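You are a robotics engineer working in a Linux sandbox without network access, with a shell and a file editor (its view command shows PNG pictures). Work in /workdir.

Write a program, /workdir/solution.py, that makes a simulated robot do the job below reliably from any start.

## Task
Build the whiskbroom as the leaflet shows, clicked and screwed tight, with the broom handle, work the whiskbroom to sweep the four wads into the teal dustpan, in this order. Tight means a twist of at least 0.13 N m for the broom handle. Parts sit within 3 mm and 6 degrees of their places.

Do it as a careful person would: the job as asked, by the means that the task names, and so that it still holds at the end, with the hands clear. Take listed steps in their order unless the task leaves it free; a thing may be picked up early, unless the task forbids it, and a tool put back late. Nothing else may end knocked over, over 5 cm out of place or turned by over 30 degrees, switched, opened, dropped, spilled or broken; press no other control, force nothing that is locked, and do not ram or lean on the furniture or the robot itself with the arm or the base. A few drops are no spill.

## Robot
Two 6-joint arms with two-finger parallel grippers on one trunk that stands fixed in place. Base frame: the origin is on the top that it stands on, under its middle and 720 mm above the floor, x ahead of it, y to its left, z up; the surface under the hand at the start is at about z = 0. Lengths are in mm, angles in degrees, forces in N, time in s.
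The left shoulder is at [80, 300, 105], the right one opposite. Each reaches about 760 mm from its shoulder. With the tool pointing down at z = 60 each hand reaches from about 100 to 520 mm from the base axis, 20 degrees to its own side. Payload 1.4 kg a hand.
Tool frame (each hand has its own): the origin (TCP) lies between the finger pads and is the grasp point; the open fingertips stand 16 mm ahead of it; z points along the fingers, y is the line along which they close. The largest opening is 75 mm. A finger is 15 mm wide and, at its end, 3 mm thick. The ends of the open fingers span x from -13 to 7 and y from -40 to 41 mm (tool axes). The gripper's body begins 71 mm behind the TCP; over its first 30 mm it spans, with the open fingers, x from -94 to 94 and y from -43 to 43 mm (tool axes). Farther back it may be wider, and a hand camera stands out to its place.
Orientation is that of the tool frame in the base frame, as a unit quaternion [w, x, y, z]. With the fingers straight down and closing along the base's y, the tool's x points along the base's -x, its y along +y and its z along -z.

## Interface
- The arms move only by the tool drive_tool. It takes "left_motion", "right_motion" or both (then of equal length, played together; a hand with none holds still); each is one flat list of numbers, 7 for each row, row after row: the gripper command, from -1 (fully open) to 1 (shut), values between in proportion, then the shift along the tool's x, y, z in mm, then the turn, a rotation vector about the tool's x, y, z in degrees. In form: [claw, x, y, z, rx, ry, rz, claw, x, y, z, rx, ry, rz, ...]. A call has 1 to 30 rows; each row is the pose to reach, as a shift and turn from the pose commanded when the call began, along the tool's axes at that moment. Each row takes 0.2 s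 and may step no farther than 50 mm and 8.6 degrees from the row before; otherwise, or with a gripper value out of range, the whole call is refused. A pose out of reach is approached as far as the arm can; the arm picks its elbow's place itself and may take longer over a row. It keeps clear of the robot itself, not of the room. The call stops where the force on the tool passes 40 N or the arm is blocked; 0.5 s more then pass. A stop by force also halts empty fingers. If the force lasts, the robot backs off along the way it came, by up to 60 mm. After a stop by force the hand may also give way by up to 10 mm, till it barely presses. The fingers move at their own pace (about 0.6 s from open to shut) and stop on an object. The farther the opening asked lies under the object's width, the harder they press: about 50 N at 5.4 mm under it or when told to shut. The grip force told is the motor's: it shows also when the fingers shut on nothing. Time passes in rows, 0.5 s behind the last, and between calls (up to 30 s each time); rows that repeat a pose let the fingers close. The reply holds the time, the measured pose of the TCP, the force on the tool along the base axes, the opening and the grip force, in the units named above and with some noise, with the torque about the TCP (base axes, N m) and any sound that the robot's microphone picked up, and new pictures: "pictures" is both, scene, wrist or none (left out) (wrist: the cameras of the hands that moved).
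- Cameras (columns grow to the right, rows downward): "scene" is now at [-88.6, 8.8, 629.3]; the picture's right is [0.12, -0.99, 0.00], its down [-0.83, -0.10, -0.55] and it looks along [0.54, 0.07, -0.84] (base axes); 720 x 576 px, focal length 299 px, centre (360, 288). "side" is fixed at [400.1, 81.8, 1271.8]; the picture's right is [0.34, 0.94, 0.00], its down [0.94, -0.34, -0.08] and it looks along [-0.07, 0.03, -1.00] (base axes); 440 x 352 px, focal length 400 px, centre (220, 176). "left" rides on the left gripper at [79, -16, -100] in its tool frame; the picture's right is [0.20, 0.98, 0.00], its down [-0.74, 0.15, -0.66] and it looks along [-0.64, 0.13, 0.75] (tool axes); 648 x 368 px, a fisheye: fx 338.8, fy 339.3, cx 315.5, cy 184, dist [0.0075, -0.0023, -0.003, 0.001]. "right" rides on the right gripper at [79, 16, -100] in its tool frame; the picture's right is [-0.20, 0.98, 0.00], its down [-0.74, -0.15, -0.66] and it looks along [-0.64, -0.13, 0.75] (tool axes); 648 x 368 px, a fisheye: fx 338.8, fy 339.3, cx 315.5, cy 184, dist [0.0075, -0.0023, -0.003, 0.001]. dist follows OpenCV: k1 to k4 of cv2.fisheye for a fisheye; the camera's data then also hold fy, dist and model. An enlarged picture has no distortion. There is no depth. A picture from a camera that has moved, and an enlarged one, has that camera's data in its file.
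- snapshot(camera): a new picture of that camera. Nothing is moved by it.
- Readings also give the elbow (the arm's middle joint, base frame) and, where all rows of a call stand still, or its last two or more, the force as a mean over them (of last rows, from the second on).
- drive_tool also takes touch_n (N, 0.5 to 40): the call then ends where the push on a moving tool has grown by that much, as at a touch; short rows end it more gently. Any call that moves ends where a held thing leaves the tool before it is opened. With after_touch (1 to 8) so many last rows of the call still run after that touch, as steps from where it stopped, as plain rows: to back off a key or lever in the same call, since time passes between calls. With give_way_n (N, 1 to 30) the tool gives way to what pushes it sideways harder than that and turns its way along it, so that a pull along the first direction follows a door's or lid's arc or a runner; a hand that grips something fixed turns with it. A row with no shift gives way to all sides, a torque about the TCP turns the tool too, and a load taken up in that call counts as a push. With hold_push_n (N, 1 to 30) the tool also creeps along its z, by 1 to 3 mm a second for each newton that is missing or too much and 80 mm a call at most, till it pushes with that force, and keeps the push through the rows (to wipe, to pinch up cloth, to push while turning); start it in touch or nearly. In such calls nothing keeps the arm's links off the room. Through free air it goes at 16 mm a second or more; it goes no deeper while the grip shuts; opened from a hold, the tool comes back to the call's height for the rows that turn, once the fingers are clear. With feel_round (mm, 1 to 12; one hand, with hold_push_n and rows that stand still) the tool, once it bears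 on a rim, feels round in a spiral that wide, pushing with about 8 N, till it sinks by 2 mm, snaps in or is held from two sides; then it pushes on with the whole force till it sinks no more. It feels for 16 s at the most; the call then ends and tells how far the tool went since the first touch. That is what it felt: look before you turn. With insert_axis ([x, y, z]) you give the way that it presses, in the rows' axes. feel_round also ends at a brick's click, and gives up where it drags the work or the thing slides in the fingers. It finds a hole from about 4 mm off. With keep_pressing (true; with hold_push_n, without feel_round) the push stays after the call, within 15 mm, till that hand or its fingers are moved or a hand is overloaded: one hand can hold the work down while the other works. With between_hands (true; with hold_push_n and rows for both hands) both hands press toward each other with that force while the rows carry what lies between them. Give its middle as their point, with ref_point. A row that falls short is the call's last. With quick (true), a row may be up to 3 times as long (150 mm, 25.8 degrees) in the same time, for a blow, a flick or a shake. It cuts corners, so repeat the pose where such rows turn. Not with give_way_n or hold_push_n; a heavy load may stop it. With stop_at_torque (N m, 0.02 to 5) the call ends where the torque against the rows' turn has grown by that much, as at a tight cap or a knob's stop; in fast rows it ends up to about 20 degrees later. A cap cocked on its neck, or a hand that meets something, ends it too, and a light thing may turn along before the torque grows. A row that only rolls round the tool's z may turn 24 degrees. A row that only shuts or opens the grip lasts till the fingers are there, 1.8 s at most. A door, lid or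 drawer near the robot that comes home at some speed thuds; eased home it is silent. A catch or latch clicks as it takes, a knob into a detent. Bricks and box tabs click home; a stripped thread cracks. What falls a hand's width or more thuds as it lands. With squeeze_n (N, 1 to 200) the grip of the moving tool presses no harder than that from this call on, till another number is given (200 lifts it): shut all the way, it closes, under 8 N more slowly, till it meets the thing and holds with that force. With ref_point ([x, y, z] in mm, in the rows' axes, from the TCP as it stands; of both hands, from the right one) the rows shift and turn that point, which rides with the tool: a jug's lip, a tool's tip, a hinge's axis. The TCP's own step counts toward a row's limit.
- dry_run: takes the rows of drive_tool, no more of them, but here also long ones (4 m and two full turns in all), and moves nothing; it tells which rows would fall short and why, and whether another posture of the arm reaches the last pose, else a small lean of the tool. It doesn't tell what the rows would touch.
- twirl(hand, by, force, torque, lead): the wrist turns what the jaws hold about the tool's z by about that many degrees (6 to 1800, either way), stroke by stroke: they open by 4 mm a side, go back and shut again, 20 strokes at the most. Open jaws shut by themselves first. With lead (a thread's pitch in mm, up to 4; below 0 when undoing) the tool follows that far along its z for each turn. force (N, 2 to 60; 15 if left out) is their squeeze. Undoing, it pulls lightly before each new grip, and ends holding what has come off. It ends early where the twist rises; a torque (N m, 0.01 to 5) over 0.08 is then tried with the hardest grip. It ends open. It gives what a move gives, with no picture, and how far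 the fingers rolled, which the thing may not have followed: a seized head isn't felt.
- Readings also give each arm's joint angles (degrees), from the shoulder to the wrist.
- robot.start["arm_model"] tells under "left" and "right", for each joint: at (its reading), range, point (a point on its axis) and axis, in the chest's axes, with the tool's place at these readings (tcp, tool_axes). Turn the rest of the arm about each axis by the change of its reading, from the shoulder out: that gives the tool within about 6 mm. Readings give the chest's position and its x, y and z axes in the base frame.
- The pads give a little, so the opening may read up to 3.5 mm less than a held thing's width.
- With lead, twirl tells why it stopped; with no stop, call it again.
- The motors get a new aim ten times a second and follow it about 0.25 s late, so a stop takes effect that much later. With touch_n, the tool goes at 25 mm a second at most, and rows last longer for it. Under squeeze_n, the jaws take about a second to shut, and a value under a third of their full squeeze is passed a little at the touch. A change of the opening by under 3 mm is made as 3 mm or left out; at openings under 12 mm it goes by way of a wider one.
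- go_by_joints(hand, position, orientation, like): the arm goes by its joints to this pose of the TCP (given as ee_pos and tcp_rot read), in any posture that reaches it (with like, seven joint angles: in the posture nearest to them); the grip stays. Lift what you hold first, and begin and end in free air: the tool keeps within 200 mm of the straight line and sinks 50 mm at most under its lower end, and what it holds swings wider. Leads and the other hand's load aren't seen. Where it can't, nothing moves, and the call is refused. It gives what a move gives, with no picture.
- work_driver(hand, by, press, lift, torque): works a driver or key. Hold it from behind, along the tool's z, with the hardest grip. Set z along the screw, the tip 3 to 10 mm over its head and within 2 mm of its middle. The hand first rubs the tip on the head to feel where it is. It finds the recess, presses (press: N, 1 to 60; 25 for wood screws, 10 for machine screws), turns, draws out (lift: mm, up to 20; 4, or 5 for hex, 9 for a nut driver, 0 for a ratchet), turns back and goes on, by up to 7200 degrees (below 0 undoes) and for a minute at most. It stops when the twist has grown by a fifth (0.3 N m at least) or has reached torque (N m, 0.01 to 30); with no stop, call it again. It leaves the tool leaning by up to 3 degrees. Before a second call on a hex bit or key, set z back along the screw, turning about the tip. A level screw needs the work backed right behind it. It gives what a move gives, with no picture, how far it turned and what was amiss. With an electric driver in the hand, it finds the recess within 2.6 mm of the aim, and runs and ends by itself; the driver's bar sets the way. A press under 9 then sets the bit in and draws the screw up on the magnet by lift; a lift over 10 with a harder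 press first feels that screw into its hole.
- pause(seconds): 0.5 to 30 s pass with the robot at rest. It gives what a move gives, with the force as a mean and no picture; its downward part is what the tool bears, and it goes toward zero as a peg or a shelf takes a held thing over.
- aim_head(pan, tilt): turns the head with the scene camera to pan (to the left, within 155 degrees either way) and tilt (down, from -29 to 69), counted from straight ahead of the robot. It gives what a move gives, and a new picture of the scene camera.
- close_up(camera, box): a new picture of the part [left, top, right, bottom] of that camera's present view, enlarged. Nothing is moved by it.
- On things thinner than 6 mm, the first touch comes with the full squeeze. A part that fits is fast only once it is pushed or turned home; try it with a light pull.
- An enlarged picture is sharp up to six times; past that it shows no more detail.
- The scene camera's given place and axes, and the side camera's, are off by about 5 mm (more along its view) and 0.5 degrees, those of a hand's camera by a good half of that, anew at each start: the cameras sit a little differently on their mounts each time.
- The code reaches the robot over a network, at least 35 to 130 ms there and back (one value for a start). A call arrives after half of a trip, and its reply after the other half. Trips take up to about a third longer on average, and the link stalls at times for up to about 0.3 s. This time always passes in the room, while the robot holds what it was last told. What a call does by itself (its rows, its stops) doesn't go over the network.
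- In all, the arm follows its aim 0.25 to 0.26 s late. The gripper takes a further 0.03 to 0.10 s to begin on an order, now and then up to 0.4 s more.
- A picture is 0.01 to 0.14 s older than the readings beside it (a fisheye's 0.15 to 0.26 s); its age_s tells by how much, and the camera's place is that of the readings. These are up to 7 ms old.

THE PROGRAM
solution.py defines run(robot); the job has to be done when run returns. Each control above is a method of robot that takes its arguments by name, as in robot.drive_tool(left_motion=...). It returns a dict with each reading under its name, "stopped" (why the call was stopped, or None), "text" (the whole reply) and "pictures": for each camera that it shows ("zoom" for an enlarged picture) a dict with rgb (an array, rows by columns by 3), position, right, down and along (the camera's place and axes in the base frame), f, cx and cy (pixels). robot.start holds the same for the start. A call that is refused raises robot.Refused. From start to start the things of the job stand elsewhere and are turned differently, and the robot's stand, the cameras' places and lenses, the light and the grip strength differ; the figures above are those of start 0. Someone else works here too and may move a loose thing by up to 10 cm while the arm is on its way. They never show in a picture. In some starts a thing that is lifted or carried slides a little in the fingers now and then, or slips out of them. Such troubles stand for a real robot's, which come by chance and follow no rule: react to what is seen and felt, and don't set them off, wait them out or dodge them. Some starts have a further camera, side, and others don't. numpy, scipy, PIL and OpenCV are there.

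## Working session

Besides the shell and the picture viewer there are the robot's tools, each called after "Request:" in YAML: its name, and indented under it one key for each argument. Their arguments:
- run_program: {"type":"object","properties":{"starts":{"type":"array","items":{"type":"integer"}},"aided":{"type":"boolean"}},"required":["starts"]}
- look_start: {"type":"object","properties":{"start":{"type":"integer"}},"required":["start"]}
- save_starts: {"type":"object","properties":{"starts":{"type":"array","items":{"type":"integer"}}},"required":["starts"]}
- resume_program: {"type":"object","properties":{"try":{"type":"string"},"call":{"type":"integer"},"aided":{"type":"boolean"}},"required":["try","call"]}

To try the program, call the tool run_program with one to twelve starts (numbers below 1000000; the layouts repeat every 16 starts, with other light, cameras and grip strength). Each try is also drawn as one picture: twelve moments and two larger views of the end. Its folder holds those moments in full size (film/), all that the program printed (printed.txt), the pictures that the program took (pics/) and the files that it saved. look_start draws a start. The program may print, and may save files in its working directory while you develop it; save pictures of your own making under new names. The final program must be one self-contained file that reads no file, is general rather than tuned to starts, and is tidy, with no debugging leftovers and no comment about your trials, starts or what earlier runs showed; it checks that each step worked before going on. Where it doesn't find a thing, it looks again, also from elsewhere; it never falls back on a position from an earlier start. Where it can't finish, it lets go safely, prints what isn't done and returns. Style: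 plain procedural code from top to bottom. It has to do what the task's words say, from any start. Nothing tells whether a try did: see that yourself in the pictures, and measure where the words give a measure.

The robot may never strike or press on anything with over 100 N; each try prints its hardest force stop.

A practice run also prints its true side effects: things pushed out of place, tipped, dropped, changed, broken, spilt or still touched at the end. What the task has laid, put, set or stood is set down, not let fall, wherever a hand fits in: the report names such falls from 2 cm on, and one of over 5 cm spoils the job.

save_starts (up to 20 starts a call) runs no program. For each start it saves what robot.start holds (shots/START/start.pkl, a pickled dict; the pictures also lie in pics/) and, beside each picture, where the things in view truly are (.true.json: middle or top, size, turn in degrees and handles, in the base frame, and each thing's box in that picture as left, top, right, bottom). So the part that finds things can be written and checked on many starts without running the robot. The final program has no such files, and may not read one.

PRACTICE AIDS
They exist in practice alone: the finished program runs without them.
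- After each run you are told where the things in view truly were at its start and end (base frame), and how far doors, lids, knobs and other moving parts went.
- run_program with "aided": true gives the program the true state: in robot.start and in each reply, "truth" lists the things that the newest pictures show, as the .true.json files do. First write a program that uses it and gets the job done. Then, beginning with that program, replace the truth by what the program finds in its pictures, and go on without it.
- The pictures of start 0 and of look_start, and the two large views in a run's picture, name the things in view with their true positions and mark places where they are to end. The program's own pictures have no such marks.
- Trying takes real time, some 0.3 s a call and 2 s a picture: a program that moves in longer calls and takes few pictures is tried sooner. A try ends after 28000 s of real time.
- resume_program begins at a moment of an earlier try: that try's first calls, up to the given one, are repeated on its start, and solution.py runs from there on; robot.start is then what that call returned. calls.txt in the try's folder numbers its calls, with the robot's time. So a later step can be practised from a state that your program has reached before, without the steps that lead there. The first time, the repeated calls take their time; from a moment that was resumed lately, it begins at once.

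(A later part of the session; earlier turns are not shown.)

```bash
cd /workdir; cat src/10_math.py src/20_arm.py src/30_shapes.py
```

```text
"""Build the whiskbroom in its jig and sweep the wads into the dustpan.

Lengths are in mm and angles in degrees. A pose is a 4 x 4 matrix. All places are
kept in the kit's frame: its origin is on the table under the middle of the jig,
x points away from the robot, y along the bristle bar to the left, and z up.
Each arm learns where it truly is in that frame from its own camera's pictures.
"""
import math

import cv2
import numpy as np
from scipy.optimize import least_squares, minimize
from scipy.spatial import ConvexHull
from scipy.spatial.distance import cdist


class Trouble(Exception):
    """A step could not be done; the message says which."""


# ---------------------------------------------------------------- poses

UP = np.array([0.0, 0.0, 1.0])


def unit(v):
    v = np.asarray(v, float)
    return v / np.maximum(np.linalg.norm(v, axis=-1, keepdims=True), 1e-12)


def length(v):
    return float(np.linalg.norm(v))


def wrap(angle, period=360.0):
    return (angle + period / 2) % period - period / 2


def heading(v):
    return math.degrees(math.atan2(v[1], v[0]))


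def angle_between(a, b):
    return math.degrees(math.acos(np.clip(unit(a) @ unit(b), -1, 1)))


def shift(x, y=None, z=None):
    pose = np.eye(4)
    pose[:3, 3] = x if y is None else (x, y, z)
    return pose


def turn(vector):
    pose = np.eye(4)
    pose[:3, :3] = cv2.Rodrigues(np.radians(np.asarray(vector, float)))[0]
    return pose


def turn_x(angle):
    return turn([angle, 0, 0])


def turn_y(angle):
    return turn([0, angle, 0])


def turn_z(angle):
    return turn([0, 0, angle])


def turn_vector(pose):
    """The rotation vector of a pose."""
    r = pose[:3, :3]
    v = np.array([r[2, 1] - r[1, 2], r[0, 2] - r[2, 0], r[1, 0] - r[0, 1]]) / 2
    sine, cosine = length(v), (np.trace(r) - 1) / 2
    if cosine < -0.99:
        return np.degrees(cv2.Rodrigues(np.ascontiguousarray(r))[0].ravel())
    return unit(v) * math.degrees(math.atan2(sine, cosine))


def inverse(pose):
    back = np.eye(4)
    back[:3, :3] = pose[:3, :3].T
    back[:3, 3] = -pose[:3, :3].T @ pose[:3, 3]
    return back


def carry(pose, points):
    return np.asarray(points, float) @ pose[:3, :3].T + pose[:3, 3]


def nudged(pose, change):
    """The pose shifted and turned about its own origin, along the outer axes."""
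    new = pose.copy()
    new[:3, :3] = turn(change[3:6])[:3, :3] @ pose[:3, :3]
    new[:3, 3] += change[:3]
    return new


def change_between(a, b):
    """The change that nudges pose a to pose b."""
    return np.r_[b[:3, 3] - a[:3, 3], turn_vector(b[:3, :3] @ a[:3, :3].T)]


def frame(origin, z, x):
    """The pose with this origin and z axis whose x axis is nearest to x."""
    pose = shift(origin)
    pose[:3, 2] = unit(z)
    pose[:3, 1] = unit(np.cross(z, x))
    pose[:3, 0] = np.cross(pose[:3, 1], pose[:3, 2])
    return pose


def leaning(point, toward, lean):
    """A tool pose with level jaws that leans from straight down toward a heading.

    With a lean above zero the camera is on the lower side.
    """
    return shift(point) @ turn_z(toward) @ turn_y(180 - lean)


# ---------------------------------------------------------------- arm model

SIDE = {"left": 1, "right": -1}
OTHER = {"left": "right", "right": "left"}
JOINT_RANGE = np.array([[-148, 173], [-88, 118], [24, 175], [-88, 88], [2, 178], [-118, 118.0]])
WRIST_TO_TOOL = np.array([44, 0, 166.2])
LINK_MASS = (0, 1.47, 0.98, 0.47, 0.4, 0.7)
WEIGHTS = {"broom": (1.5, (0, 0, 115)), "dustpan": (1.0, (30, 0, 15))}
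JOINT_LEVER = np.array([8, 8, 7, 5, 4, 2.5])
FRICTION_LAG = np.array([0.2, 0.3, 0.35, 0.55, 0.55, 0.65])
STIFFNESS = np.radians([360, 360, 360, 14.5, 11, 10])
PARKED = {"left": np.array([-35, 0, 75, 60, 90, 0.0]), "right": np.array([-10, 0, 75, 60, 90, 0.0])}

# An arm's calibration: base pose, joint offsets, camera mount, sag per N m, play.
BASE, OFFSET, MOUNT, SAG, PLAY = (slice(6 * i, 6 * i + 6) for i in range(5))
CALIBRATION_GUESS = np.r_[[0] * 18, 0, 0.04, 0.03, 0.27, 0.65, 0, -0.1, -0.05, -0.02, -0.03, -0.03, -0.1]
CALIBRATION_DOUBT = np.r_[45, 40, 6, 0.7, 1, 5, 0.01, 0.7, 1, 4, 3, 4, 4, 2.5, 4, 0.25, 0.25, 0.25,
                          0.001, 0.02, 0.04, 0.1, 0.2, 0.001, [0.04] * 6]

arms = {}
world = {}


def links(hand, joints):
    """The poses of the six links and of the tool by the drawing, in the base frame."""
    s = SIDE[hand]
    steps = (shift(60, 300 * s, 104.9) @ turn_z(-s * joints[0]),
             shift(20, 0, 0) @ turn_y(joints[1]),
             shift(0, 0, 264) @ turn_y(joints[2]),
             shift(-60, 0, 245) @ turn_y(joints[3]),
             shift(0, 0, 74) @ turn_x(-s * (joints[4] - 90)),
             turn_z(-s * joints[5]),
             shift(WRIST_TO_TOOL))
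    poses = [steps[0]]
    for step in steps[1:]:
        poses.append(poses[-1] @ step)
    return poses


def drawn_joints(hand, pose):
    """The joint angles for a tool pose, or an array of poses, in the base frame."""
    s = SIDE[hand]
    r = pose[..., :3, :3]
    x, y, z = np.moveaxis(pose[..., :3, 3] - r @ WRIST_TO_TOOL - (60, 300 * s, 104.9), -1, 0)
    swing = np.arctan2(y, x)
    aside = [np.cos(swing) * r[..., 1, i] - np.sin(swing) * r[..., 0, i] for i in range(3)]
    pitch = np.arctan2(np.cos(swing) * r[..., 0, 2] + np.sin(swing) * r[..., 1, 2], r[..., 2, 2]) % (2 * np.pi)
    out, high = np.hypot(x, y) - 20 - 74 * np.sin(pitch), z - 74 * np.cos(pitch)
    forearm = math.hypot(60, 245)
    bend = np.arccos(np.clip((out ** 2 + high ** 2 - 264 ** 2 - forearm ** 2) / (2 * 264 * forearm), -1, 1))
    shoulder = np.arctan2(out, high) - np.arctan2(forearm * np.sin(bend), 264 + forearm * np.cos(bend))
    elbow = bend + math.atan2(60, 245)
    return np.degrees(np.stack([-s * swing, shoulder, elbow, pitch - shoulder - elbow,
                                np.pi / 2 + s * np.arcsin(np.clip(aside[2], -1, 1)),
                                -s * np.arctan2(aside[0], aside[1])], -1))


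def joint_axes(hand, poses):
    s = SIDE[hand]
    return np.array([-s * poses[0][:3, 2], poses[1][:3, 1], poses[2][:3, 1], poses[3][:3, 1],
                     -s * poses[4][:3, 0], -s * poses[5][:3, 2]])


def load_torques(hand, poses):
    """The torque that the weight of the held thing puts on each joint, in N m."""
    name, in_tool = arms[hand].get("held", ("", None))
    if name not in WEIGHTS:
        return np.zeros(6)
    weight, centre = WEIGHTS[name]
    levers = carry(poses[6] @ in_tool, centre) - np.array([pose[:3, 3] for pose in poses[:6]])
    return (joint_axes(hand, poses) * np.cross(levers, -weight * UP)).sum(1) / 1000


def weight_torques(hand, joints):
    """The torque of the weight of the arm and its load on each joint, in N m."""
    poses = links(hand, joints)
    at = np.array([pose[:3, 3] for pose in poses[:6]])
    centres = np.array([at[0], (at[1] + at[2]) / 2, (at[2] + at[3]) / 2, 0.3 * at[3] + 0.7 * at[4],
                        carry(poses[5], [0, 0, 10]), carry(poses[5], [5, 0, 90])])
    levers = np.array([LINK_MASS[i:] @ (centres[i:] - at[i]) for i in range(6)])
    return (joint_axes(hand, poses) * np.cross(levers, -9.81 * UP)).sum(1) / 1000 + load_torques(hand, poses)


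def base_pose(calibration):
    return nudged(np.eye(4), calibration[BASE])


def true_links(hand, joints):
    """Where the links and the tool truly are when the joints read like this."""
    c = arms[hand]["calibration"]
    base = base_pose(c)
    return [base @ pose for pose in links(hand, joints + c[OFFSET] + c[SAG] * weight_torques(hand, joints))]


def lead_for(hand, joints, point, force, torque=(0, 0, 0)):
    """How far each joint's aim must lead for the tool to bear with a force at a point and with a torque."""
    poses = true_links(hand, joints)
    levers = (point - np.array([pose[:3, 3] for pose in poses[:6]])) / 1000
    torques = (joint_axes(hand, poses) * (np.cross(levers, force) + torque)).sum(1)
    return torques * (1 / STIFFNESS + arms[hand]["calibration"][SAG])


def tool_at(hand, joints):
    return true_links(hand, joints)[-1]


def rough_joints(hand, poses):
    """The joint readings for tool poses if the arm did not sag."""
    c = arms[hand]["calibration"]
    return drawn_joints(hand, inverse(base_pose(c)) @ poses) - c[OFFSET]


def joints_for(hand, pose, spare=1.5):
    """The joint readings that truly bring the tool to a pose, or None if it is out of reach."""
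    joints = rough_joints(hand, pose)
    if joint_room(joints) < spare - 1:
        return None
    joints = joints - arms[hand]["calibration"][SAG] * weight_torques(hand, joints)
    return joints if joint_room(joints) >= spare else None


def joint_room(joints):
    """How far the nearest joint is from its end stop; a nearly stretched elbow counts as one."""
    return np.minimum(joints - JOINT_RANGE[:, 0], JOINT_RANGE[:, 1] - joints).min(-1)


def read_pose(hand):
    """The tool's pose in the base frame as the motors tell it."""
    reading = world["reading"]
    w, *v = unit(reading[hand + "_tcp_rot"])
    return shift(reading[hand + "_ee_pos"]) @ turn(unit(v) * 2 * math.degrees(math.atan2(length(v), w)))


def read_joints(hand):
    return drawn_joints(hand, read_pose(hand))


def arm_state(hand):
    """The joint readings, the weight on each joint and the side from which each is pulled."""
    joints = read_joints(hand)
    return joints, weight_torques(hand, joints), arms[hand]["pull"]


def note_aim(hand, aim):
    """Keep track of how a new aim takes up first the friction and then the play of each joint."""
    arm = arms[hand]
    ahead = arm["lag"] + aim - arm["aim"]
    arm["aim"], arm["lag"] = aim, np.clip(ahead, -FRICTION_LAG, FRICTION_LAG)
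    arm["pull"] = np.clip(arm["pull"] + (ahead - arm["lag"]) / 0.1, -1, 1)


def tool_in_state(hand, state, c):
    joints, torques, pull = state
    return base_pose(c) @ links(hand, joints + c[OFFSET] + c[SAG] * torques + c[PLAY] * pull)[-1]


def camera_mount(hand, c):
    return nudged(arms[hand]["mount"], c[MOUNT])


def tool_now(hand):
    return tool_in_state(hand, arm_state(hand), arms[hand]["calibration"])


def opening(hand):
    return world["reading"][hand + "_width"]


def recalibrate(hand):
    """Fit the arm's calibration to all camera poses that were measured on the kit."""
    arm = arms[hand]

    def misfit(c):
        mount = camera_mount(hand, c)
        rows = [(c - CALIBRATION_GUESS) / CALIBRATION_DOUBT]
        for state, camera, weight in arm["fixes"]:
            row = weight @ change_between(camera, tool_in_state(hand, state, c) @ mount)
            rows.append(row / (1 + row @ row / 20) ** 0.25)
        if "mount seen" in arm:
            rows.append(arm["mount seen"][1] @ change_between(arm["mount seen"][0], mount))
        return np.concatenate(rows)

    fit = least_squares(misfit, arm["calibration"], x_scale=np.minimum(CALIBRATION_DOUBT, 3), max_nfev=8)
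    arm["calibration"], arm["doubt"] = fit.x, np.linalg.inv(fit.jac.T @ fit.jac)


def expected_camera(hand, state):
    """Where the calibration puts the hand's camera, and the covariance of that pose."""
    c = arms[hand]["calibration"]
    cameras = [tool_in_state(hand, state, c + d) @ camera_mount(hand, c + d)
               for d in np.vstack([np.zeros(len(c)), 0.001 * np.eye(len(c))])]
    slopes = np.array([change_between(cameras[0], camera) for camera in cameras[1:]]).T / 0.001
    return cameras[0], slopes @ arms[hand]["doubt"] @ slopes.T


# ---------------------------------------------------------------- shapes
# A solid is a convex body: its corners, its planes and its edges with the two faces at each.


def solid(corners):
    corners = np.asarray(corners, float)
    hull = ConvexHull(corners)
    edges, faces = [], []
    for i, triangle in enumerate(hull.simplices):
        for k, j in enumerate(hull.neighbors[i]):
            if j > i and hull.equations[i, :3] @ hull.equations[j, :3] < 0.9999:
                edges.append(corners[np.delete(triangle, k)])
                faces.append(hull.equations[[i, j], :3])
    return {"corners": corners[hull.vertices], "planes": np.unique(hull.equations.round(5), axis=0),
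            "edges": np.array(edges), "faces": np.array(faces)}


def block(xs, ys, zs):
    return solid([(x, y, z) for x in xs for y in ys for z in zs])


def box(half_x, half_y, z0, z1, x=0.0, y=0.0):
    return block((x - half_x, x + half_x), (y - half_y, y + half_y), (z0, z1))


def circle(radius, z, sides=24):
    a = np.arange(sides) * 2 * np.pi / sides
    return np.c_[radius * np.cos(a), radius * np.sin(a), np.full(sides, z)]


def drum(*rings, sides=24):
    """A round solid through rings given as (radius, z)."""
    return solid(np.vstack([circle(radius, z, sides) for radius, z in rings]))


def outline(points):
    """The edges of a closed polygon."""
    points = np.asarray(points, float)
    return np.stack([points, np.roll(points, -1, 0)], 1)


def rectangle(half_x, half_y, z, x=0.0, y=0.0):
    return outline([(x + a * half_x, y + b * half_y, z) for a, b in ((-1, -1), (1, -1), (1, 1), (-1, 1))])


def placed_planes(shape, pose):
    """The planes of each solid of a shape that stands at a pose."""
    out = []
    for body in shape:
        normals = body["planes"][:, :3] @ pose[:3, :3].T
        out.append(np.c_[normals, body["planes"][:, 3] - normals @ pose[:3, 3]])
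    return out


def ray_span(planes, origin, rays):
    """How far along each ray it enters and leaves a solid."""
    slope = rays @ planes[:, :3].T
    slope[np.abs(slope) < 1e-9] = 1e-9
    t = -(planes[:, :3] @ origin + planes[:, 3]) / slope
    return np.where(slope < 0, t, -1e9).max(1), np.where(slope > 0, t, 1e9).min(1)


def hidden(solids, eye, points, depth=0.7):
    """Which points lie behind one of the solids as seen from the eye."""
    far = np.linalg.norm(points - eye, axis=1)
    rays = (points - eye) / far[:, None]
    out = np.zeros(len(points), bool)
    for planes in solids:
        enter, leave = ray_span(planes, eye, rays)
        out |= np.minimum(leave, far) - np.maximum(enter, 0) > depth
    return out


def gaps(solids, points):
    """About how far each point is from the nearest of the solids; below zero inside one."""
    firsts = np.cumsum([0] + [len(planes) for planes in solids[:-1]])
    planes = np.vstack(solids)
    return np.maximum.reduceat(points @ planes[:, :3].T + planes[:, 3], firsts, axis=1).min(1)


def finger_shape(width, side, pad=0.0):
    """One finger in the tool's frame: a plate that is given by x, thickness and z of its corners."""
    pieces = (((6.5, 3, 15.5), (-6.5, 3, 15.5), (-55, 18, -38), (-55, 25, -69), (9.5, 25, -69), (8, 14, -30)),
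              ((-55, 18, -38), (-94, 24, -51), (-94, 25, -69), (-55, 25, -69)))
    return [solid([(x + math.copysign(pad, x), side * (width / 2 + y), z + pad)
                   for x, thick, z in piece for y in (-pad, thick + pad)]) for piece in pieces]


def gripper_shape(width, pad=1.5):
    return [block((-96, 9), (-46, 46), (-200, -60))] + finger_shape(width, 1, pad) + finger_shape(width, -1, pad)


UPPER_ARM = box(32, 32, 0, 264)
FOREARM = box(30, 30, 0, 270, x=-60)

# The kit.
MAT_TOP = 9.3
BAR_TOP = 101.0
HOLDER_TOP = 41.3
SLOTS = [25.5 * (i - 2.5) for i in range(6)]
HOLDERS = [(x, y) for x in (-150, -40) for y in (155, 215, 275)]
MAT = box(119.8, 299.6, 0, MAT_TOP, x=-90.1)
POSTS = [box(23.8, 8.85, MAT_TOP, 97, y=y) for y in (-88.85, 88.85)]
HOLDER_BLOCKS = [box(12, 16.8, MAT_TOP, HOLDER_TOP, x, y) for x, y in HOLDERS]
BAR = [box(15, 88, 89, BAR_TOP)]
BAR_LINES = np.vstack([rectangle(15, 88, BAR_TOP)] + [rectangle(5.9, 10.85, BAR_TOP, y=y) for y in SLOTS])
GRID_LINES = np.array([[(-30.4 + 50 * i, -295, MAT_TOP), (-30.4 + 50 * i, 295, MAT_TOP)] for i in range(-3, 2)]
                      + [[(-205, 29.6 + 50 * i, MAT_TOP), (25, 29.6 + 50 * i, MAT_TOP)] for i in range(-6, 6)])
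MAT_LINES = rectangle(119.8, 299.6, MAT_TOP, x=-90.1)
HANDLE_PEG = (-95, -190, MAT_TOP)
SPARE_PEG = box(8, 8, MAT_TOP, 21, -95, -265)
LEAFLET = [solid([(x, y, z) for x, z in ((-9, 0), (183, 270), (198, 0), (198, 270)) for y in (-217, 217)])]

# The parts, each with its origin in the middle of its underside as it stands in the broom.
TUFT = [solid(np.vstack([box(6, 12, 1, 2)["corners"], box(5.3, 10.3, 70, 70.7)["corners"]])), box(5.8, 10.7, 70.7, 84.3),
        solid(np.vstack([box(9, 12.2, 84.3, 95.5)["corners"], box(7.5, 10.7, 96, 97)["corners"]]))]
SHOULDER = [solid([(x, side * y, z) for x in (-15, 15) for side in (-1, 1)
                   for y, z in ((83, 0), (83, 16), (69, 26.5), (16, 47.7))]),
            drum((12, 47.7), (12, 54)), drum((5, 54), (5, 74.8), (3.8, 76), sides=12)]
COLLAR = [drum((14.5, 0), (14.5, 12))]
HANDLE = [drum((10.5, 0), (10.5, 59.8)), drum((8.5, 59.8), (8.5, 113.7), (7.25, 115))]
SLEEVE = [drum((12.6, 0), (12.6, 47))]
RING = shift(0, 0, 19) @ turn_y(90)
CAP = [drum((12.5, 0), (12.5, 11.5), (10.5, 13.5)),
       {**solid(carry(RING, drum((6.8, -1.75), (7.75, 0), (6.8, 1.75), sides=16)["corners"])), "ring": True}]
BRISTLE_REACH = 76.0
BROOM_IN_JIG = shift(0, 0, 16.7)
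BROOM = [solid(body["corners"] + (0, 0, seat - 16.7)) for shape, seat in (
    (SHOULDER[:2], 101), (BAR, 0), ([box(6, BRISTLE_REACH, 0.7, 72.3)], 16.7), (COLLAR, 155), (HANDLE[:1], 167.5),
    (SLEEVE, 227.3), (CAP[:1], 274.7), ([drum((7.75, 13.5), (7.75, 26.7), sides=8)], 274.7)) for body in shape]

# The dustpan has its origin under the middle of its back wall and its mouth toward x.
LIP, CREST, PAN_INSIDE = 130.0, 87.0, 91.5
PAN_HANDLE = shift(0, 0, 41) @ turn_y(-84.3)
PAN = [block((-2, CREST), (-94, 94), (0, 3)),
       solid([(x, y, z) for x, z in ((LIP, 0), (CREST, 0), (CREST, 7.6)) for y in (-94, 94)]),
       block((-2.2, 0.3), (-94, 94), (0, 48)),
       *(solid([(x, side * y, z) for x, z in ((-2, 0), (-2, 48), (49, 48), (119, 3), (119, 0)) for y in (PAN_INSIDE, 94)])
         for side in (-1, 1)),
       solid(carry(PAN_HANDLE, drum((9.5, 0), (11.5, 40), (10.5, 116), (5, 128), sides=12)["corners"]))]
WAD = [drum((8, 0), (15, 8), (15, 19), (8, 27), sides=8)]


def holes(radius, *heights):
    return np.vstack([outline(circle(radius, z, 16)) for z in heights])


def part(shape, colours, lines=np.zeros((0, 2, 3)), lying=()):
    """What a thing looks like: its solids with their colours, further lines on it, and how it may rest."""
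    corners = np.vstack([body["corners"] for body in shape])
    centre = (corners.min(0) + corners.max(0)) / 2
    rests = [tip @ shift(-centre) for tip in [np.eye(4), *lying]]
    return {"shape": shape, "colours": colours, "lines": lines, "centre": centre,
            "radius": np.linalg.norm(corners - centre, axis=1).max(),
            "rests": [shift(0, 0, -carry(rest, corners)[:, 2].min()) @ rest for rest in rests]}


TUFTS = [f"tuft {i + 1}" for i in range(6)]
WADS = [f"{colour} wad" for colour in ("amber", "red", "purple", "green")]
PARTS = {"bar": part(BAR, ["orange"], BAR_LINES[4:]),
         "shoulder": part(SHOULDER, ["orange"] * 3, rectangle(10.7, 78, 0), [turn_y(90)]),
         "collar": part(COLLAR, ["teal"], holes(5.8, 0, 12), [turn_y(90)]),
         "handle": part(HANDLE, ["white"] * 2, lying=[turn_y(91)]),
         "sleeve": part(SLEEVE, ["black"], holes(9.1, 0, 47), [turn_y(90)]),
         "cap": part(CAP, ["teal"] * 2, holes(9.1, 0),
                     [turn_y(tip) @ turn_z(spin) for tip in (90, 124) for spin in (0, 45, 90, 135)]),
         **{name: part(TUFT, ["brown", "black", "black"], lying=[turn_y(88), turn_x(90)]) for name in TUFTS},
         "broom": part(BROOM, ["orange"] * 3 + ["brown", "teal", "white", "black", "teal", "teal"],
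                       lying=[turn_y(90), turn_y(-90)]),
         "dustpan": part(PAN, ["teal", "slate"] + ["teal"] * 4),
         **{name: part(WAD, name.split()[:1]) for name in WADS}}
```

```bash
cd /workdir; cat src/40_see.py
```

```text
# ---------------------------------------------------------------- pictures

# Spaces that the arms keep out of until they have been looked at.
UNSEEN = ("parts' space", "leaflet's space", "dustpan's space", "cloth's space", "edge's space", "work space")


def call(control, **arguments):
    """Use one of the robot's controls and keep its readings."""
    try:
        reply = getattr(world["robot"], control)(**arguments)
    except world["robot"].Refused as refusal:
        raise Trouble(f"the robot refused: {refusal}") from None
    if "left_ee_pos" in reply:
        world["reading"] = reply
    world["heard"] += str(reply.get("heard", ""))
    return reply


def hand_solids(hand):
    """The solids of an arm with its gripper and of what it holds, by name."""
    poses = true_links(hand, read_joints(hand))
    solids = {hand: placed_planes(gripper_shape(opening(hand)), tool_now(hand))
              + placed_planes([UPPER_ARM], poses[1]) + placed_planes([FOREARM], poses[2])}
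    if "held" in arms[hand]:
        name, in_tool = arms[hand]["held"]
        solids[name] = placed_planes(PARTS[name]["shape"], tool_now(hand) @ in_tool)
    return solids


def take_picture(hand, target=None, radius=0.0):
    """An enlarged picture by a hand's camera of a ball round the target, or a wide one."""
    arm = arms[hand]
    state = arm_state(hand)
    tool = tool_in_state(hand, state, arm["calibration"])
    camera = tool @ camera_mount(hand, arm["calibration"])
    window = [60, 0, 570, 200]
    if target is not None:
        focal, centre, (height, width) = arm["lens"]
        seen = carry(inverse(camera), target)
        off_axis = math.atan2(length(seen[:2]), seen[2])
        u, v = unit(seen[:2]) * off_axis * focal + centre
        half = np.clip(math.atan2(radius, length(seen)) * focal + max(0, 8 - v), 40, 300)
        u, v = np.clip(u, half, width - half), np.clip(v, 8, height - 8)
        tall = min(half, v, height - v)
        window = [int(round(x)) for x in (u - half, v - tall, u + half, v + tall)]
    shot = call("close_up", camera=hand, box=window)["pictures"]["zoom"]
    view = {"hand": hand, "state": state, "camera": camera, "opening": opening(hand), "rgb": shot["rgb"],
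            "f": shot["f"], "centre": np.array([shot["cx"], shot["cy"]]),
            "size": np.array(shot["rgb"].shape[1::-1])}
    view["log"] = np.log(cv2.GaussianBlur(shot["rgb"].astype(np.float32), (0, 0), 0.8) + 20)
    view["hands"] = {**hand_solids("left"), **hand_solids("right")}
    return view


def project(view, points, camera=None):
    seen = carry(inverse(view["camera"] if camera is None else camera), points)
    return seen[..., :2] / np.maximum(seen[..., 2:], 1e-3) * view["f"] + view["centre"]


def rays_through(view, pixels):
    return unit(np.c_[(pixels - view["centre"]) / view["f"], np.ones(len(pixels))] @ view["camera"][:3, :3].T)


def in_picture(view, pixels, border=0):
    return ((pixels > border) & (pixels < view["size"] - border)).all(-1)


def sample(image, pixels):
    """The image's values at pixels given in an array of any shape."""
    flat = pixels.reshape(-1, 2) - 0.5
    grid = np.zeros((len(flat) // 1000 + 1, 1000, 2), np.float32)
    grid.reshape(-1, 2)[:len(flat)] = flat
    values = cv2.remap(image, grid[..., 0], grid[..., 1], cv2.INTER_LINEAR, borderMode=cv2.BORDER_REPLICATE)
    return values.reshape((-1,) + image.shape[2:])[:len(flat)].reshape(pixels.shape[:-1] + image.shape[2:])


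def own_gripper(view):
    """The solids of the gripper that carries the view's camera."""
    mount = camera_mount(view["hand"], arms[view["hand"]]["calibration"])
    return placed_planes(gripper_shape(view["opening"]), view["camera"] @ inverse(mount))


def edge_profiles(view, lines, screens, reach, thin):
    """How strong an edge, or a thin bright line, is up to reach pixels to both sides of lines in space.

    Gives the points on the lines that can be seen, their pixels, the directions across the
    lines, the steps along these directions and the strength at each step.
    """
    eye = view["camera"][:3, 3]
    spans = lines[:, 1] - lines[:, 0]
    in_pixels = (np.linalg.norm(np.cross(spans, unit(lines.mean(1) - eye)), axis=1) * view["f"]
                 / np.linalg.norm(lines.mean(1) - eye, axis=1))
    counts = np.clip(in_pixels / 14, 1, 80).astype(int)
    which = np.repeat(np.arange(len(lines)), counts)
    part = np.concatenate([(np.arange(n) + 0.5) / n for n in counts])
    points = lines[which, 0] + spans[which] * part[:, None]
    pixels = project(view, points)
    keep = in_picture(view, pixels, 8) & (in_pixels[which] > 1.5)
    keep[keep] = ~hidden(screens, eye, points[keep])
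    which, points, pixels = which[keep], points[keep], pixels[keep]
    along = unit(project(view, points + 0.5 * unit(spans[which])) - pixels)
    across = along[:, ::-1] * (1, -1)
    wide = 1 + int(thin and view["f"] > 600) + int(thin and view["f"] > 1200)
    steps = np.arange(-reach - 3 * wide, reach + 3.01 * wide, 0.5)
    strip = along * np.minimum(7, 0.35 * in_pixels[which])[:, None]
    profile = sample(view["log"], pixels[:, None, None] + across[:, None, None] * steps[:, None, None]
                     + strip[:, None, None] * np.linspace(-1, 1, 9)[:, None]).mean(2)
    middle = np.arange(6 * wide, len(steps) - 6 * wide)
    if thin:
        grey = profile.mean(2)
        strength = grey[:, middle] - np.maximum(grey[:, middle - 5 * wide], grey[:, middle + 5 * wide])
    else:
        strength = np.linalg.norm(profile[:, middle + 2] - profile[:, middle - 2], axis=2)
    return points, pixels, across, steps[middle], strength


def find_edges(view, lines, screens, reach, thin=False, together=False):
    """Find the edges that belong to lines in space; together, they must agree on one shift in the picture.

    Gives for each find the point on its line, the pixel found and the direction of the
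    search, and the number of places that were tried.
    """
    points, pixels, across, steps, strength = edge_profiles(view, lines, screens, reach, thin)
    rows = np.arange(len(points))
    favour = 1 - 0.4 * (steps / reach) ** 2
    if together and len(points):
        blur = max(1.0, reach / 12)
        votes = cv2.GaussianBlur(cv2.dilate(np.minimum(strength, 0.2), np.ones((1, int(2 * blur) | 1))), (0, 1), 2 * blur)
        shifts = np.mgrid[-1:1:41j, -1:1:41j].reshape(2, -1).T * reach
        shifts = shifts[np.linalg.norm(shifts, axis=1) < reach - 0.5]
        totals = votes[rows, ((shifts @ across.T + reach) * 2).astype(int)].sum(1)
        moved = across @ shifts[(totals * (1 - 0.15 * (shifts ** 2).sum(1) / reach ** 2)).argmax()]
        favour = 1 - 0.6 * ((steps - moved[:, None]) / (3 * blur)) ** 2
    best = np.clip((strength * favour).argmax(1), 1, len(steps) - 2)
    before, peak, after = (strength[rows, best + i] for i in (-1, 0, 1))
    found = steps[best] + 0.5 * np.clip(0.5 * (before - after) / np.minimum(before - 2 * peak + after, -1e-9), -1, 1)
    good = (peak >= before) & (peak >= after) & ((0.012 < peak) & (peak < 0.15) if thin else peak > 0.06)
    return points[good], (pixels + across * found[:, None])[good], across[good], len(points)


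def robust_fit(misfit, size, scale, prior):
    """Gauss-Newton from zero with Cauchy weights: the solution, its misfit and its information."""
    x = np.zeros(size)
    for _ in range(4):
        error, held = misfit(x), prior(x)
        slopes = np.array([(misfit(x + d) - error) / 0.01 for d in np.eye(size) * 0.01]).T
        stiff = np.array([(prior(x + d) - held) / 0.01 for d in np.eye(size) * 0.01]).T
        weighted = slopes.T / (1 + (error / scale) ** 2)
        information = weighted @ slopes
        x = x - np.linalg.solve(information + stiff.T @ stiff, weighted @ error + stiff.T @ held)
    return x, misfit(x), information


# ---------------------------------------------------------------- finding the kit

def warmth(view):
    """How much redder than blue each pixel is than the grey gripper, and whether it is free of the gripper."""
    smooth = cv2.GaussianBlur(view["rgb"].astype(np.float32), (0, 0), 1.5) + 4
    warm = np.log(smooth[..., 0] / smooth[..., 2])
    pixels = np.mgrid[4:view["size"][0]:8, 4:view["size"][1]:8].T.astype(float)
    eye = view["camera"][:3, 3]
    covered = hidden(own_gripper(view), eye, eye + 400 * rays_through(view, pixels.reshape(-1, 2)))
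    free = cv2.resize((~covered).reshape(pixels.shape[:2]).astype(np.float32), tuple(view["size"]))
    return np.dstack([warm - np.median(warm[free < 0.1]), free])


def colour_costs(view, changes):
    """How badly the colours of the kit and the table fit the picture if its camera is nudged in these ways."""
    bodies = ([(MAT, 0.0), (box(190, 400, -10, 0, x=-110), 0.65), (BAR[0], 1.1)]
              + [(body, 0.7) for body in POSTS + HOLDER_BLOCKS]
              + [(box(6, 10, HOLDER_TOP, 84, x, y), 0.9) for x, y in HOLDERS]
              + [(box(9, 12, 84, 106, x, y), 0.0) for x, y in HOLDERS])
    if "warmth" not in view:
        view["warmth"] = warmth(view)
    eye, axes = view["camera"][:3, 3], view["camera"][:3, :3]
    rays = rays_through(view, np.mgrid[-60:view["size"][0] + 60:6, -60:view["size"][1] + 60:6].T.reshape(-1, 2))
    depth, which = np.full(len(rays), 800.0), np.full(len(rays), -1)
    for i, (body, _) in enumerate(bodies):
        enter, leave = ray_span(body["planes"], eye, rays)
        nearer = (enter < leave) & (enter > 0) & (enter < depth)
        depth[nearer], which[nearer] = enter[nearer], i
    keep = np.random.default_rng(0).random(len(rays)) < np.select([which > 1, which >= 0], [0.4, 0.1], 0)
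    points, expected = (rays * depth[:, None])[keep], np.array([colour for _, colour in bodies])[which[keep]]
    costs = []
    for batch in np.array_split(changes, len(changes) // 200 + 1):
        seen = (points - batch[:, None, :3]) @ np.array([turn(change[3:])[:3, :3] @ axes for change in batch])
        pixels = seen[..., :2] / np.maximum(seen[..., 2:], 1) * view["f"] + view["centre"]
        values = sample(view["warmth"], pixels)
        weight = values[..., 1] * in_picture(view, pixels)
        costs.append(((weight * np.minimum(np.abs(values[..., 0] - expected), 0.4)).sum(1) + 12) / (weight.sum(1) + 40))
    return np.concatenate(costs)


def rough_fix(view, doubt):
    """Bring the view's camera near its true pose by colours; doubt is the covariance of its error."""
    chance = np.random.default_rng(0)
    for count in (3000, 1000, 600, 400, 400, 400):
        changes = chance.multivariate_normal(np.zeros(6), doubt, count)
        best = changes[np.argsort(colour_costs(view, changes))[:24]]
        view["camera"] = nudged(view["camera"], best[:8].mean(0))
        doubt = 1.3 * np.cov(best.T) + 0.05 * doubt


def fine_fix(view, reaches, doubt):
    """Fit the view's camera pose to the lines of the mat and the bar.

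    doubt is how far the pose may be off beforehand. Gives the share of the expected
    lines that were found, and the information that the picture holds about the pose.
    """
    expected = view["camera"]
    stiffness = 1 / np.repeat(doubt, 3)
    bar_shows = "bar" in world["built"] and "shoulder" not in world["built"]
    edges = np.vstack([MAT_LINES, BAR_LINES]) if bar_shows else MAT_LINES
    for reach in reaches:
        screens = all_solids(UNSEEN) + own_gripper(view)
        finds = [find_edges(view, GRID_LINES, screens, reach, thin=True), find_edges(view, edges, screens, reach)]
        points, pixels, across = (np.vstack([find[i] for find in finds]) for i in range(3))
        if len(points) < 20:
            view["camera"] = expected
            return 0.0, None
        camera = view["camera"]
        change, error, information = robust_fit(
            lambda x: ((project(view, points, nudged(camera, x)) - pixels) * across).sum(1), 6, reach / 4,
            lambda x: stiffness * change_between(expected, nudged(camera, x)))
        view["camera"] = nudged(camera, change)
    return (np.abs(error) < reach / 3).sum() / (finds[0][3] + finds[1][3]), information


def fix_on_kit(view):
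    """Calibrate the view's arm further by this picture; tells whether the kit was found in it."""
    hand = view["hand"]
    known = len(arms[hand]["fixes"])
    expected, doubt = expected_camera(hand, view["state"])
    view["camera"] = expected
    if max(np.diag(doubt) / np.repeat([2.5, 0.5], 3) ** 2) > 1:
        rough_fix(view, 1.5 * doubt)
    share, information = fine_fix(view, (12, 9, 6, 4, 3, 2) if known < 4 else (8, 5, 3, 2), (8, 2))
    if not known and share > 0.3:
        squares = np.array([(x, y, 0, 0, 0, 0) for x in (-50, 0, 50) for y in (-100, -50, 0, 50, 100)])
        view["camera"] = nudged(view["camera"], squares[colour_costs(view, squares).argmin()])
        share, information = fine_fix(view, (6, 4, 3, 2), (8, 2))
    view["share"] = share
    if share > 0.5:
        spread = np.linalg.inv(information + 1e-4 * np.eye(6)) + np.diag(np.repeat([0.35, 0.08], 3) ** 2)
        surprise = change_between(expected, view["camera"])
        if surprise @ np.linalg.solve(doubt + spread, surprise) < 70:
            arms[hand]["fixes"].append((view["state"], view["camera"], np.linalg.cholesky(np.linalg.inv(spread)).T))
            recalibrate(hand)
            return True
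    view["camera"] = expected
    return False
```

```bash
cd /workdir; cat src/45_parts.py
```

```text
# ---------------------------------------------------------------- finding parts

# Bounds on the logarithms of red over green, green over blue and brightness, all against the grey mat.
COLOURS = {"teal": ((-3, -0.35, -2.5), (-0.28, 0.12, 1)),
           "orange": ((0.25, 0.49, -1.3), (0.52, 1.0, 0.8)),
           "brown": ((0.24, 0.48, -1.8), (0.6, 1.1, 0.25)),
           "black": ((-0.25, -0.25, -4), (0.3, 0.32, -0.62)),
           "slate": ((-0.14, -0.14, -1.8), (0.16, 0.18, -0.18)),
           "white": ((-0.08, -0.09, 0.12), (0.15, 0.16, 2)),
           "amber": ((0.37, 0.5, -1.3), (0.72, 1.1, 0.9)),
           "red": ((0.66, -0.2, -1.6), (1.6, 0.32, 0.9)),
           "purple": ((0.1, -1.0, -1.6), (0.6, -0.28, 0.9)),
           "green": ((-1.1, 0.24, -1.6), (-0.3, 0.9, 0.9))}
WARM = {"orange", "brown", "amber"}
GROUND = ("table", "mat", "room", "leaflet")


def tones(view):
    if "tones" not in view:
        smooth = np.log(cv2.GaussianBlur(view["rgb"].astype(np.float32), (0, 0), 1.0) + 4) - arms[view["hand"]]["grey"]
        view["tones"] = (smooth @ np.array([[1, 0, 1 / 3], [-1, 1, 1 / 3], [0, -1, 1 / 3]])).astype(np.float32)
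    return view["tones"]


def learn_grey(hand, views):
    """Note how the mat looks to the hand's camera."""
    points = np.mgrid[-200:20:10, -120:120:10, MAT_TOP:MAT_TOP + 1].reshape(3, -1).T
    samples = [np.zeros((0, 3))]
    for view in views:
        pixels = project(view, points)
        seen = in_picture(view, pixels) & ~hidden(all_solids(UNSEEN) + own_gripper(view), view["camera"][:3, 3], points)
        samples.append(sample(view["rgb"], pixels[seen]))
    arms[hand]["grey"] = np.log(np.median(np.vstack(samples), 0) + 4)


def likeness(view, colour, points):
    """From -1 to 1, how much the picture has this colour where it shows the points; 0 outside it."""
    pixels = project(view, points)
    low, high = COLOURS[colour]
    seen = sample(tones(view), pixels)
    return np.clip((np.minimum(seen - low, high - seen) / (0.05, 0.07, 0.2)).min(-1), -1, 1) * in_picture(view, pixels)


def screens_in(view, but):
    """The solids of all things and of both hands, by name."""
    solids = {name: thing["planes"] for name, thing in world["things"].items() if name not in UNSEEN}
    return {name: planes for name, planes in {**solids, **view["hands"]}.items() if name not in but}


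def evidence(view, name, colour, points):
    """How much the picture speaks for a part at the points, given that known things may be in the way."""
    values = likeness(view, colour, points)
    eye = view["camera"][:3, 3]
    beyond = eye + unit(points - eye) * (np.linalg.norm(points - eye, axis=1)[:, None] + 400)
    for other, planes in screens_in(view, GROUND + (name,)).items():
        alike = (WARM if colour in WARM else {colour}) & set(
            PARTS[other]["colours"] if other in PARTS else ["black", "slate"] * (other in SIDE))
        doubtful = np.flatnonzero(values != 0 if alike else values < 0)
        values[doubtful[hidden(planes, eye, beyond[doubtful])]] = 0
    return values


def ground_level(points):
    """The height of the table, the mat or a holder under points."""
    flat = np.asarray(points)[..., :2]
    tops = [(body["corners"].min(0), body["corners"].max(0)) for body in [MAT] + HOLDER_BLOCKS]
    return np.max([high[2] * ((flat > low[:2]) & (flat < high[:2])).all(-1) for low, high in tops], 0)


def middle_of(name, pose):
    return carry(pose, PARTS[name]["centre"])


def likely_places(name, views, centre, radius):
    """A few places on the table or the mat round a centre where the pictures agree on the part's colour."""
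    part = PARTS[name]
    grid = np.moveaxis(np.mgrid[-radius:radius:6, -radius:radius:6], 0, -1) + np.asarray(centre[:2], float)
    flat = grid.reshape(-1, 2)
    votes = np.zeros(len(flat))
    for height in {round(carry(rest, part["centre"])[2] / 8) * 8 for rest in part["rests"]}:
        points = np.c_[flat, ground_level(flat) + height]
        some = np.flatnonzero(sum(likeness(view, part["colours"][0], points) > 0 for view in views) >= min(2, len(views)))
        some = some[gaps(all_solids(UNSEEN + (name, "table", "mat")), points[some]) > 0]
        votes[some] = np.maximum(votes[some], sum(evidence(view, name, part["colours"][0], points[some]) for view in views))
    votes = cv2.GaussianBlur(votes.reshape(grid.shape[:2]), (0, 0), part["radius"] / 20).ravel()
    places = []
    least = max(0.2, votes.max() / 4)
    while len(places) < 4 and votes.max() > least:
        places.append(flat[votes.argmax()])
        votes[np.linalg.norm(flat - places[-1], axis=1) < max(20, part["radius"] / 2)] = 0
    return places


def patches(name, views, centre):
    """Small pictures of the evidence for a part round a place, all to the same scale."""
    part = PARTS[name]
    out = []
    for view in views:
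        eye = view["camera"][:3, 3]
        far = length(centre - eye)
        patch = {"camera": frame(eye, centre - eye, view["camera"][:3, 0]), "centre": np.array([40.0, 40.0]),
                 "f": 40 * far / (1.3 * part["radius"] + 10)}
        points = eye + far * rays_through(patch, np.mgrid[0:80, 0:80].T.reshape(-1, 2))
        maps = {colour: evidence(view, name, colour, points).reshape(80, 80) for colour in set(part["colours"])}
        patch["maps"] = np.array([np.zeros((80, 80))] + [maps[colour] for colour in part["colours"]])
        if max(values.max() for values in maps.values()) > 0:
            out.append(patch)
    return out


def silhouette(name, patch, pose):
    """Which of the part's solids, counted from 1, each pixel of a patch shows."""
    labels = np.zeros((80, 80), np.uint8)
    for i, body in enumerate(PARTS[name]["shape"]):
        corners = np.clip(project(patch, carry(pose, body["corners"])), -999, 999) * 16
        cv2.fillConvexPoly(labels, cv2.convexHull(corners.astype(np.int32)), i + 1, shift=4)
    return labels


def colour_score(name, small, pose):
    return sum(np.take_along_axis(patch["maps"], silhouette(name, patch, pose)[None], 0).sum() for patch in small)


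def colour_match(name, views, pose):
    """From 0 to 1, how well the part's outline at a pose matches the blots of its colour."""
    match, either = 0.0, 30.0
    for patch in patches(name, views, middle_of(name, pose)):
        labels = silhouette(name, patch, pose)
        inside = np.take_along_axis(patch["maps"], labels[None], 0)
        around = patch["maps"].max(0)[(cv2.dilate(labels, np.ones((9, 9))) > 0) & (labels == 0)]
        match, either = match + inside.clip(0).sum(), either + np.abs(inside).sum() + around.sum()
    return match / either


def climb(name, small, pose, axes):
    """Shift and turn a pose along some of the six axes for as long as the colours fit better."""
    part = PARTS[name]
    best = colour_score(name, small, pose)
    for step in (0.24, 0.12, 0.06, 0.03, 0.015):
        better = True
        while better:
            better = False
            for change in np.vstack([np.eye(6)[axes], -np.eye(6)[axes]]) * np.repeat([part["radius"], 80], 3) * step:
                trial = nudged(pose @ shift(part["centre"]), change) @ shift(-part["centre"])
                score = colour_score(name, small, trial)
                if score > best + 0.5:
                    pose, best, better = trial, score, True
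    return best, pose


def ring_lines(eye):
    """The inner and the outer outline of the cap's ring as seen from an eye in the cap's frame."""
    core = carry(RING, circle(6, 0))
    across = 1.75 * unit(np.cross(np.roll(core, 1, 0) - np.roll(core, -1, 0), eye - core))
    return np.vstack([outline(core + across), outline(core - across)])


def visible_lines(name, pose, eye):
    """The outline and the sharp edges that a part at a pose turns toward the eye."""
    eye = carry(inverse(pose), eye)
    lines = [PARTS[name]["lines"]]
    for body in PARTS[name]["shape"]:
        facing = ((eye - body["edges"][:, :1]) * body["faces"]).sum(2) > 0
        sharp = (body["faces"][:, 0] * body["faces"][:, 1]).sum(1) < 0.65
        lines.append(ring_lines(eye) if "ring" in body else body["edges"][(facing[:, 0] != facing[:, 1]) | (facing[:, 0] & sharp)])
    return carry(pose, np.vstack(lines))


def fit_edges(views, poses, about, doubt, reach, close=0.5):
    """Move parts, given as poses by name, together until their edges lie on those in the pictures.

    doubt is how far they may be off along and round the axes of the pose about, and reach
    how far to search. Gives the motion and the share of the expected edges that were found that close.
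    """
    def motion(change):
        return about @ nudged(np.eye(4), change) @ inverse(about)

    change = np.zeros(6)
    scales = [view["f"] / length(about[:3, 3] - view["camera"][:3, 3]) for view in views]
    for span in (reach, reach / 2, 2.4 * close, 1.4 * close):
        moved = {name: motion(change) @ pose for name, pose in poses.items()}
        own = [placed_planes([body], pose)[0] for name, pose in moved.items() for body in PARTS[name]["shape"] if "ring" not in body]
        finds = []
        for view, scale in zip(views, scales):
            lines = np.vstack([visible_lines(name, pose, view["camera"][:3, 3]) for name, pose in moved.items()])
            screens = own + sum(screens_in(view, poses).values(), [])
            finds.append(find_edges(view, lines, screens, max(2.0, span * scale), together=span > 2.4 * close))
        count = sum(len(find[0]) for find in finds)
        if count < 8:
            return np.eye(4), 0.0
        back, noise = inverse(motion(change)), 0.3 * math.sqrt(1 + count / 20)

        def misfit(x):
            return np.concatenate([((project(view, carry(motion(change + x) @ back, points)) - pixels) * across).sum(1)
                                   / scale / noise for view, scale, (points, pixels, across, _) in zip(views, scales, finds)])

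        step, error, _ = robust_fit(misfit, 6, span / 2.5 / noise, lambda x: (change + x) / doubt)
        change = change + step
    return motion(change), (np.abs(error) * noise < close).sum() / sum(find[3] for find in finds)


def refit(name, views, pose):
    """Fit a resting part to its edges; one that stands nearly upright is taken to stand straight."""
    centre, radius = PARTS[name]["centre"], PARTS[name]["radius"]
    close = max(0.5, radius / 110)
    motion, share = fit_edges(views, {name: pose}, shift(carry(pose, centre)), np.array([9, 9, 4, 6, 6, 12.0]), 6 * close, close)
    pose = motion @ pose
    if angle_between(pose[:3, 2], UP) < max(80 / radius, 2.5):
        pose = frame(carry(pose, centre), UP, pose[:3, 0]) @ shift(-centre)
        pose[2, 3] *= name != "dustpan"
        doubt = np.array([3, 3, 0.1 if name == "dustpan" else 2, 0.1, 0.1, 8])
        motion, share = fit_edges(views, {name: pose}, shift(carry(pose, centre)), doubt, 3 * close, close)
        pose = motion @ pose
    return pose, share


def height_over_ground(name, pose):
    corners = carry(pose, np.vstack([body["corners"] for body in PARTS[name]["shape"]]))
    return (corners[:, 2] - ground_level(corners)).min()


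def best_pose(name, views, place, guesses=()):
    """The pose of a part that rests near a place, however it is turned, and how well that fits from 0 to 1."""
    part = PARTS[name]
    foot = np.r_[place[:2], ground_level(place)]
    small = patches(name, views, carry(guesses[0] if guesses else shift(foot) @ part["rests"][-1], part["centre"]))
    trials = []
    for rest in part["rests"]:
        seeds = [shift(foot) @ turn_z(yaw) @ rest for yaw in range(0, 360, 20)]
        seeds.sort(key=lambda seed: -colour_score(name, small, seed))
        trials += [climb(name, small, seed, [0, 1, 5]) for seed in seeds[:max(2, 8 // len(part["rests"]))]]
    trials.sort(key=lambda trial: -trial[0])
    most = max([1, trials[0][0]] + [colour_score(name, small, guess) for guess in guesses])

    def judged(start):
        pose, share = refit(name, views, start)
        floating = np.clip((abs(height_over_ground(name, pose)) - 2) / 25, 0, 0.4)
        if any(length(middle_of(name, pose) - middle_of(name, guess)) < 3 for guess in guesses):
            floating = 0
        return share - floating + colour_score(name, small, pose) / most, share - floating, pose

    starts = [*guesses] + [start for _, pose in trials[:5] for start in (pose, climb(name, small, pose, list(range(6)))[1])]
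    _, share, pose = max(map(judged, starts), key=lambda result: result[0])
    if name == "cap":
        _, share, pose = max((judged(pose @ turn_z(spin)) for spin in range(0, 180, 12)), key=lambda result: result[0])
    sunk = -height_over_ground(name, pose)
    return shift(0, 0, sunk * (0 < sunk < 4)) @ pose, (share + colour_match(name, views, pose)) / 2


def find_parts(names, views, centre, radius):
    """Note where the pictures show these parts; of parts with one colour, the best fits are taken first."""
    for name in names:
        world["things"].pop(name, None)
    for colour in COLOURS:
        results = []
        for name in [name for name in names if PARTS[name]["colours"][0] == colour]:
            tried = []
            for place in likely_places(name, views, centre, radius):
                if all(length(place - other) > PARTS[name]["radius"] for other in tried):
                    pose, fit = best_pose(name, views, place)
                    results.append((fit, name, pose))
                    tried += [middle_of(name, pose)[:2]] * int(fit > 0.6)
        taken = {}
        for fit, name, pose in sorted(results, key=lambda result: -result[0]):
            if fit > 0.45 and name not in taken and all(length(middle_of(name, pose) - other) > 15 for other in taken.values()):
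                taken[name] = middle_of(name, pose)
                put_part(name, pose)


def find_leaflet(views):
    """Find the leaflet, which leans back behind the jig, by its white margin against the table."""
    along = np.arange(-200, 201, 25)
    paper = [(0.72 * z, y, z) for z in (3, 15) for y in along] + [(0.72 * z, y, z) for z in (20, 35, 50) for y in (-205, 205)]
    beside = [(x, y, 0) for x in (-3, -18) for y in along] + [(0.72 * z, y, z) for z in (20, 35, 50) for y in (-216, 216)]
    signs = np.repeat([1, -1], [len(paper), len(beside)])
    chance = np.random.default_rng(0)
    mean, spread = np.array([100, -200, 0.0]), np.array([35, 50, 4.0])
    for count in (3000, 500, 300, 300):
        trials = mean + spread * chance.normal(size=(count, 3))
        points = np.array([carry(shift(x, y, 0) @ turn_z(yaw), paper + beside) for x, y, yaw in trials])
        scores = sum(likeness(view, "white", points).clip(0) @ signs for view in views)
        best = trials[np.argsort(-scores)[:12]]
        mean, spread = best.mean(0), 1.5 * best.std(0) + (0.5, 2, 0.2)
    if scores.max() > 40:
        put_thing("leaflet", LEAFLET, shift(*mean[:2], 0) @ turn_z(mean[2]))
        world["things"].pop("leaflet's space", None)
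```

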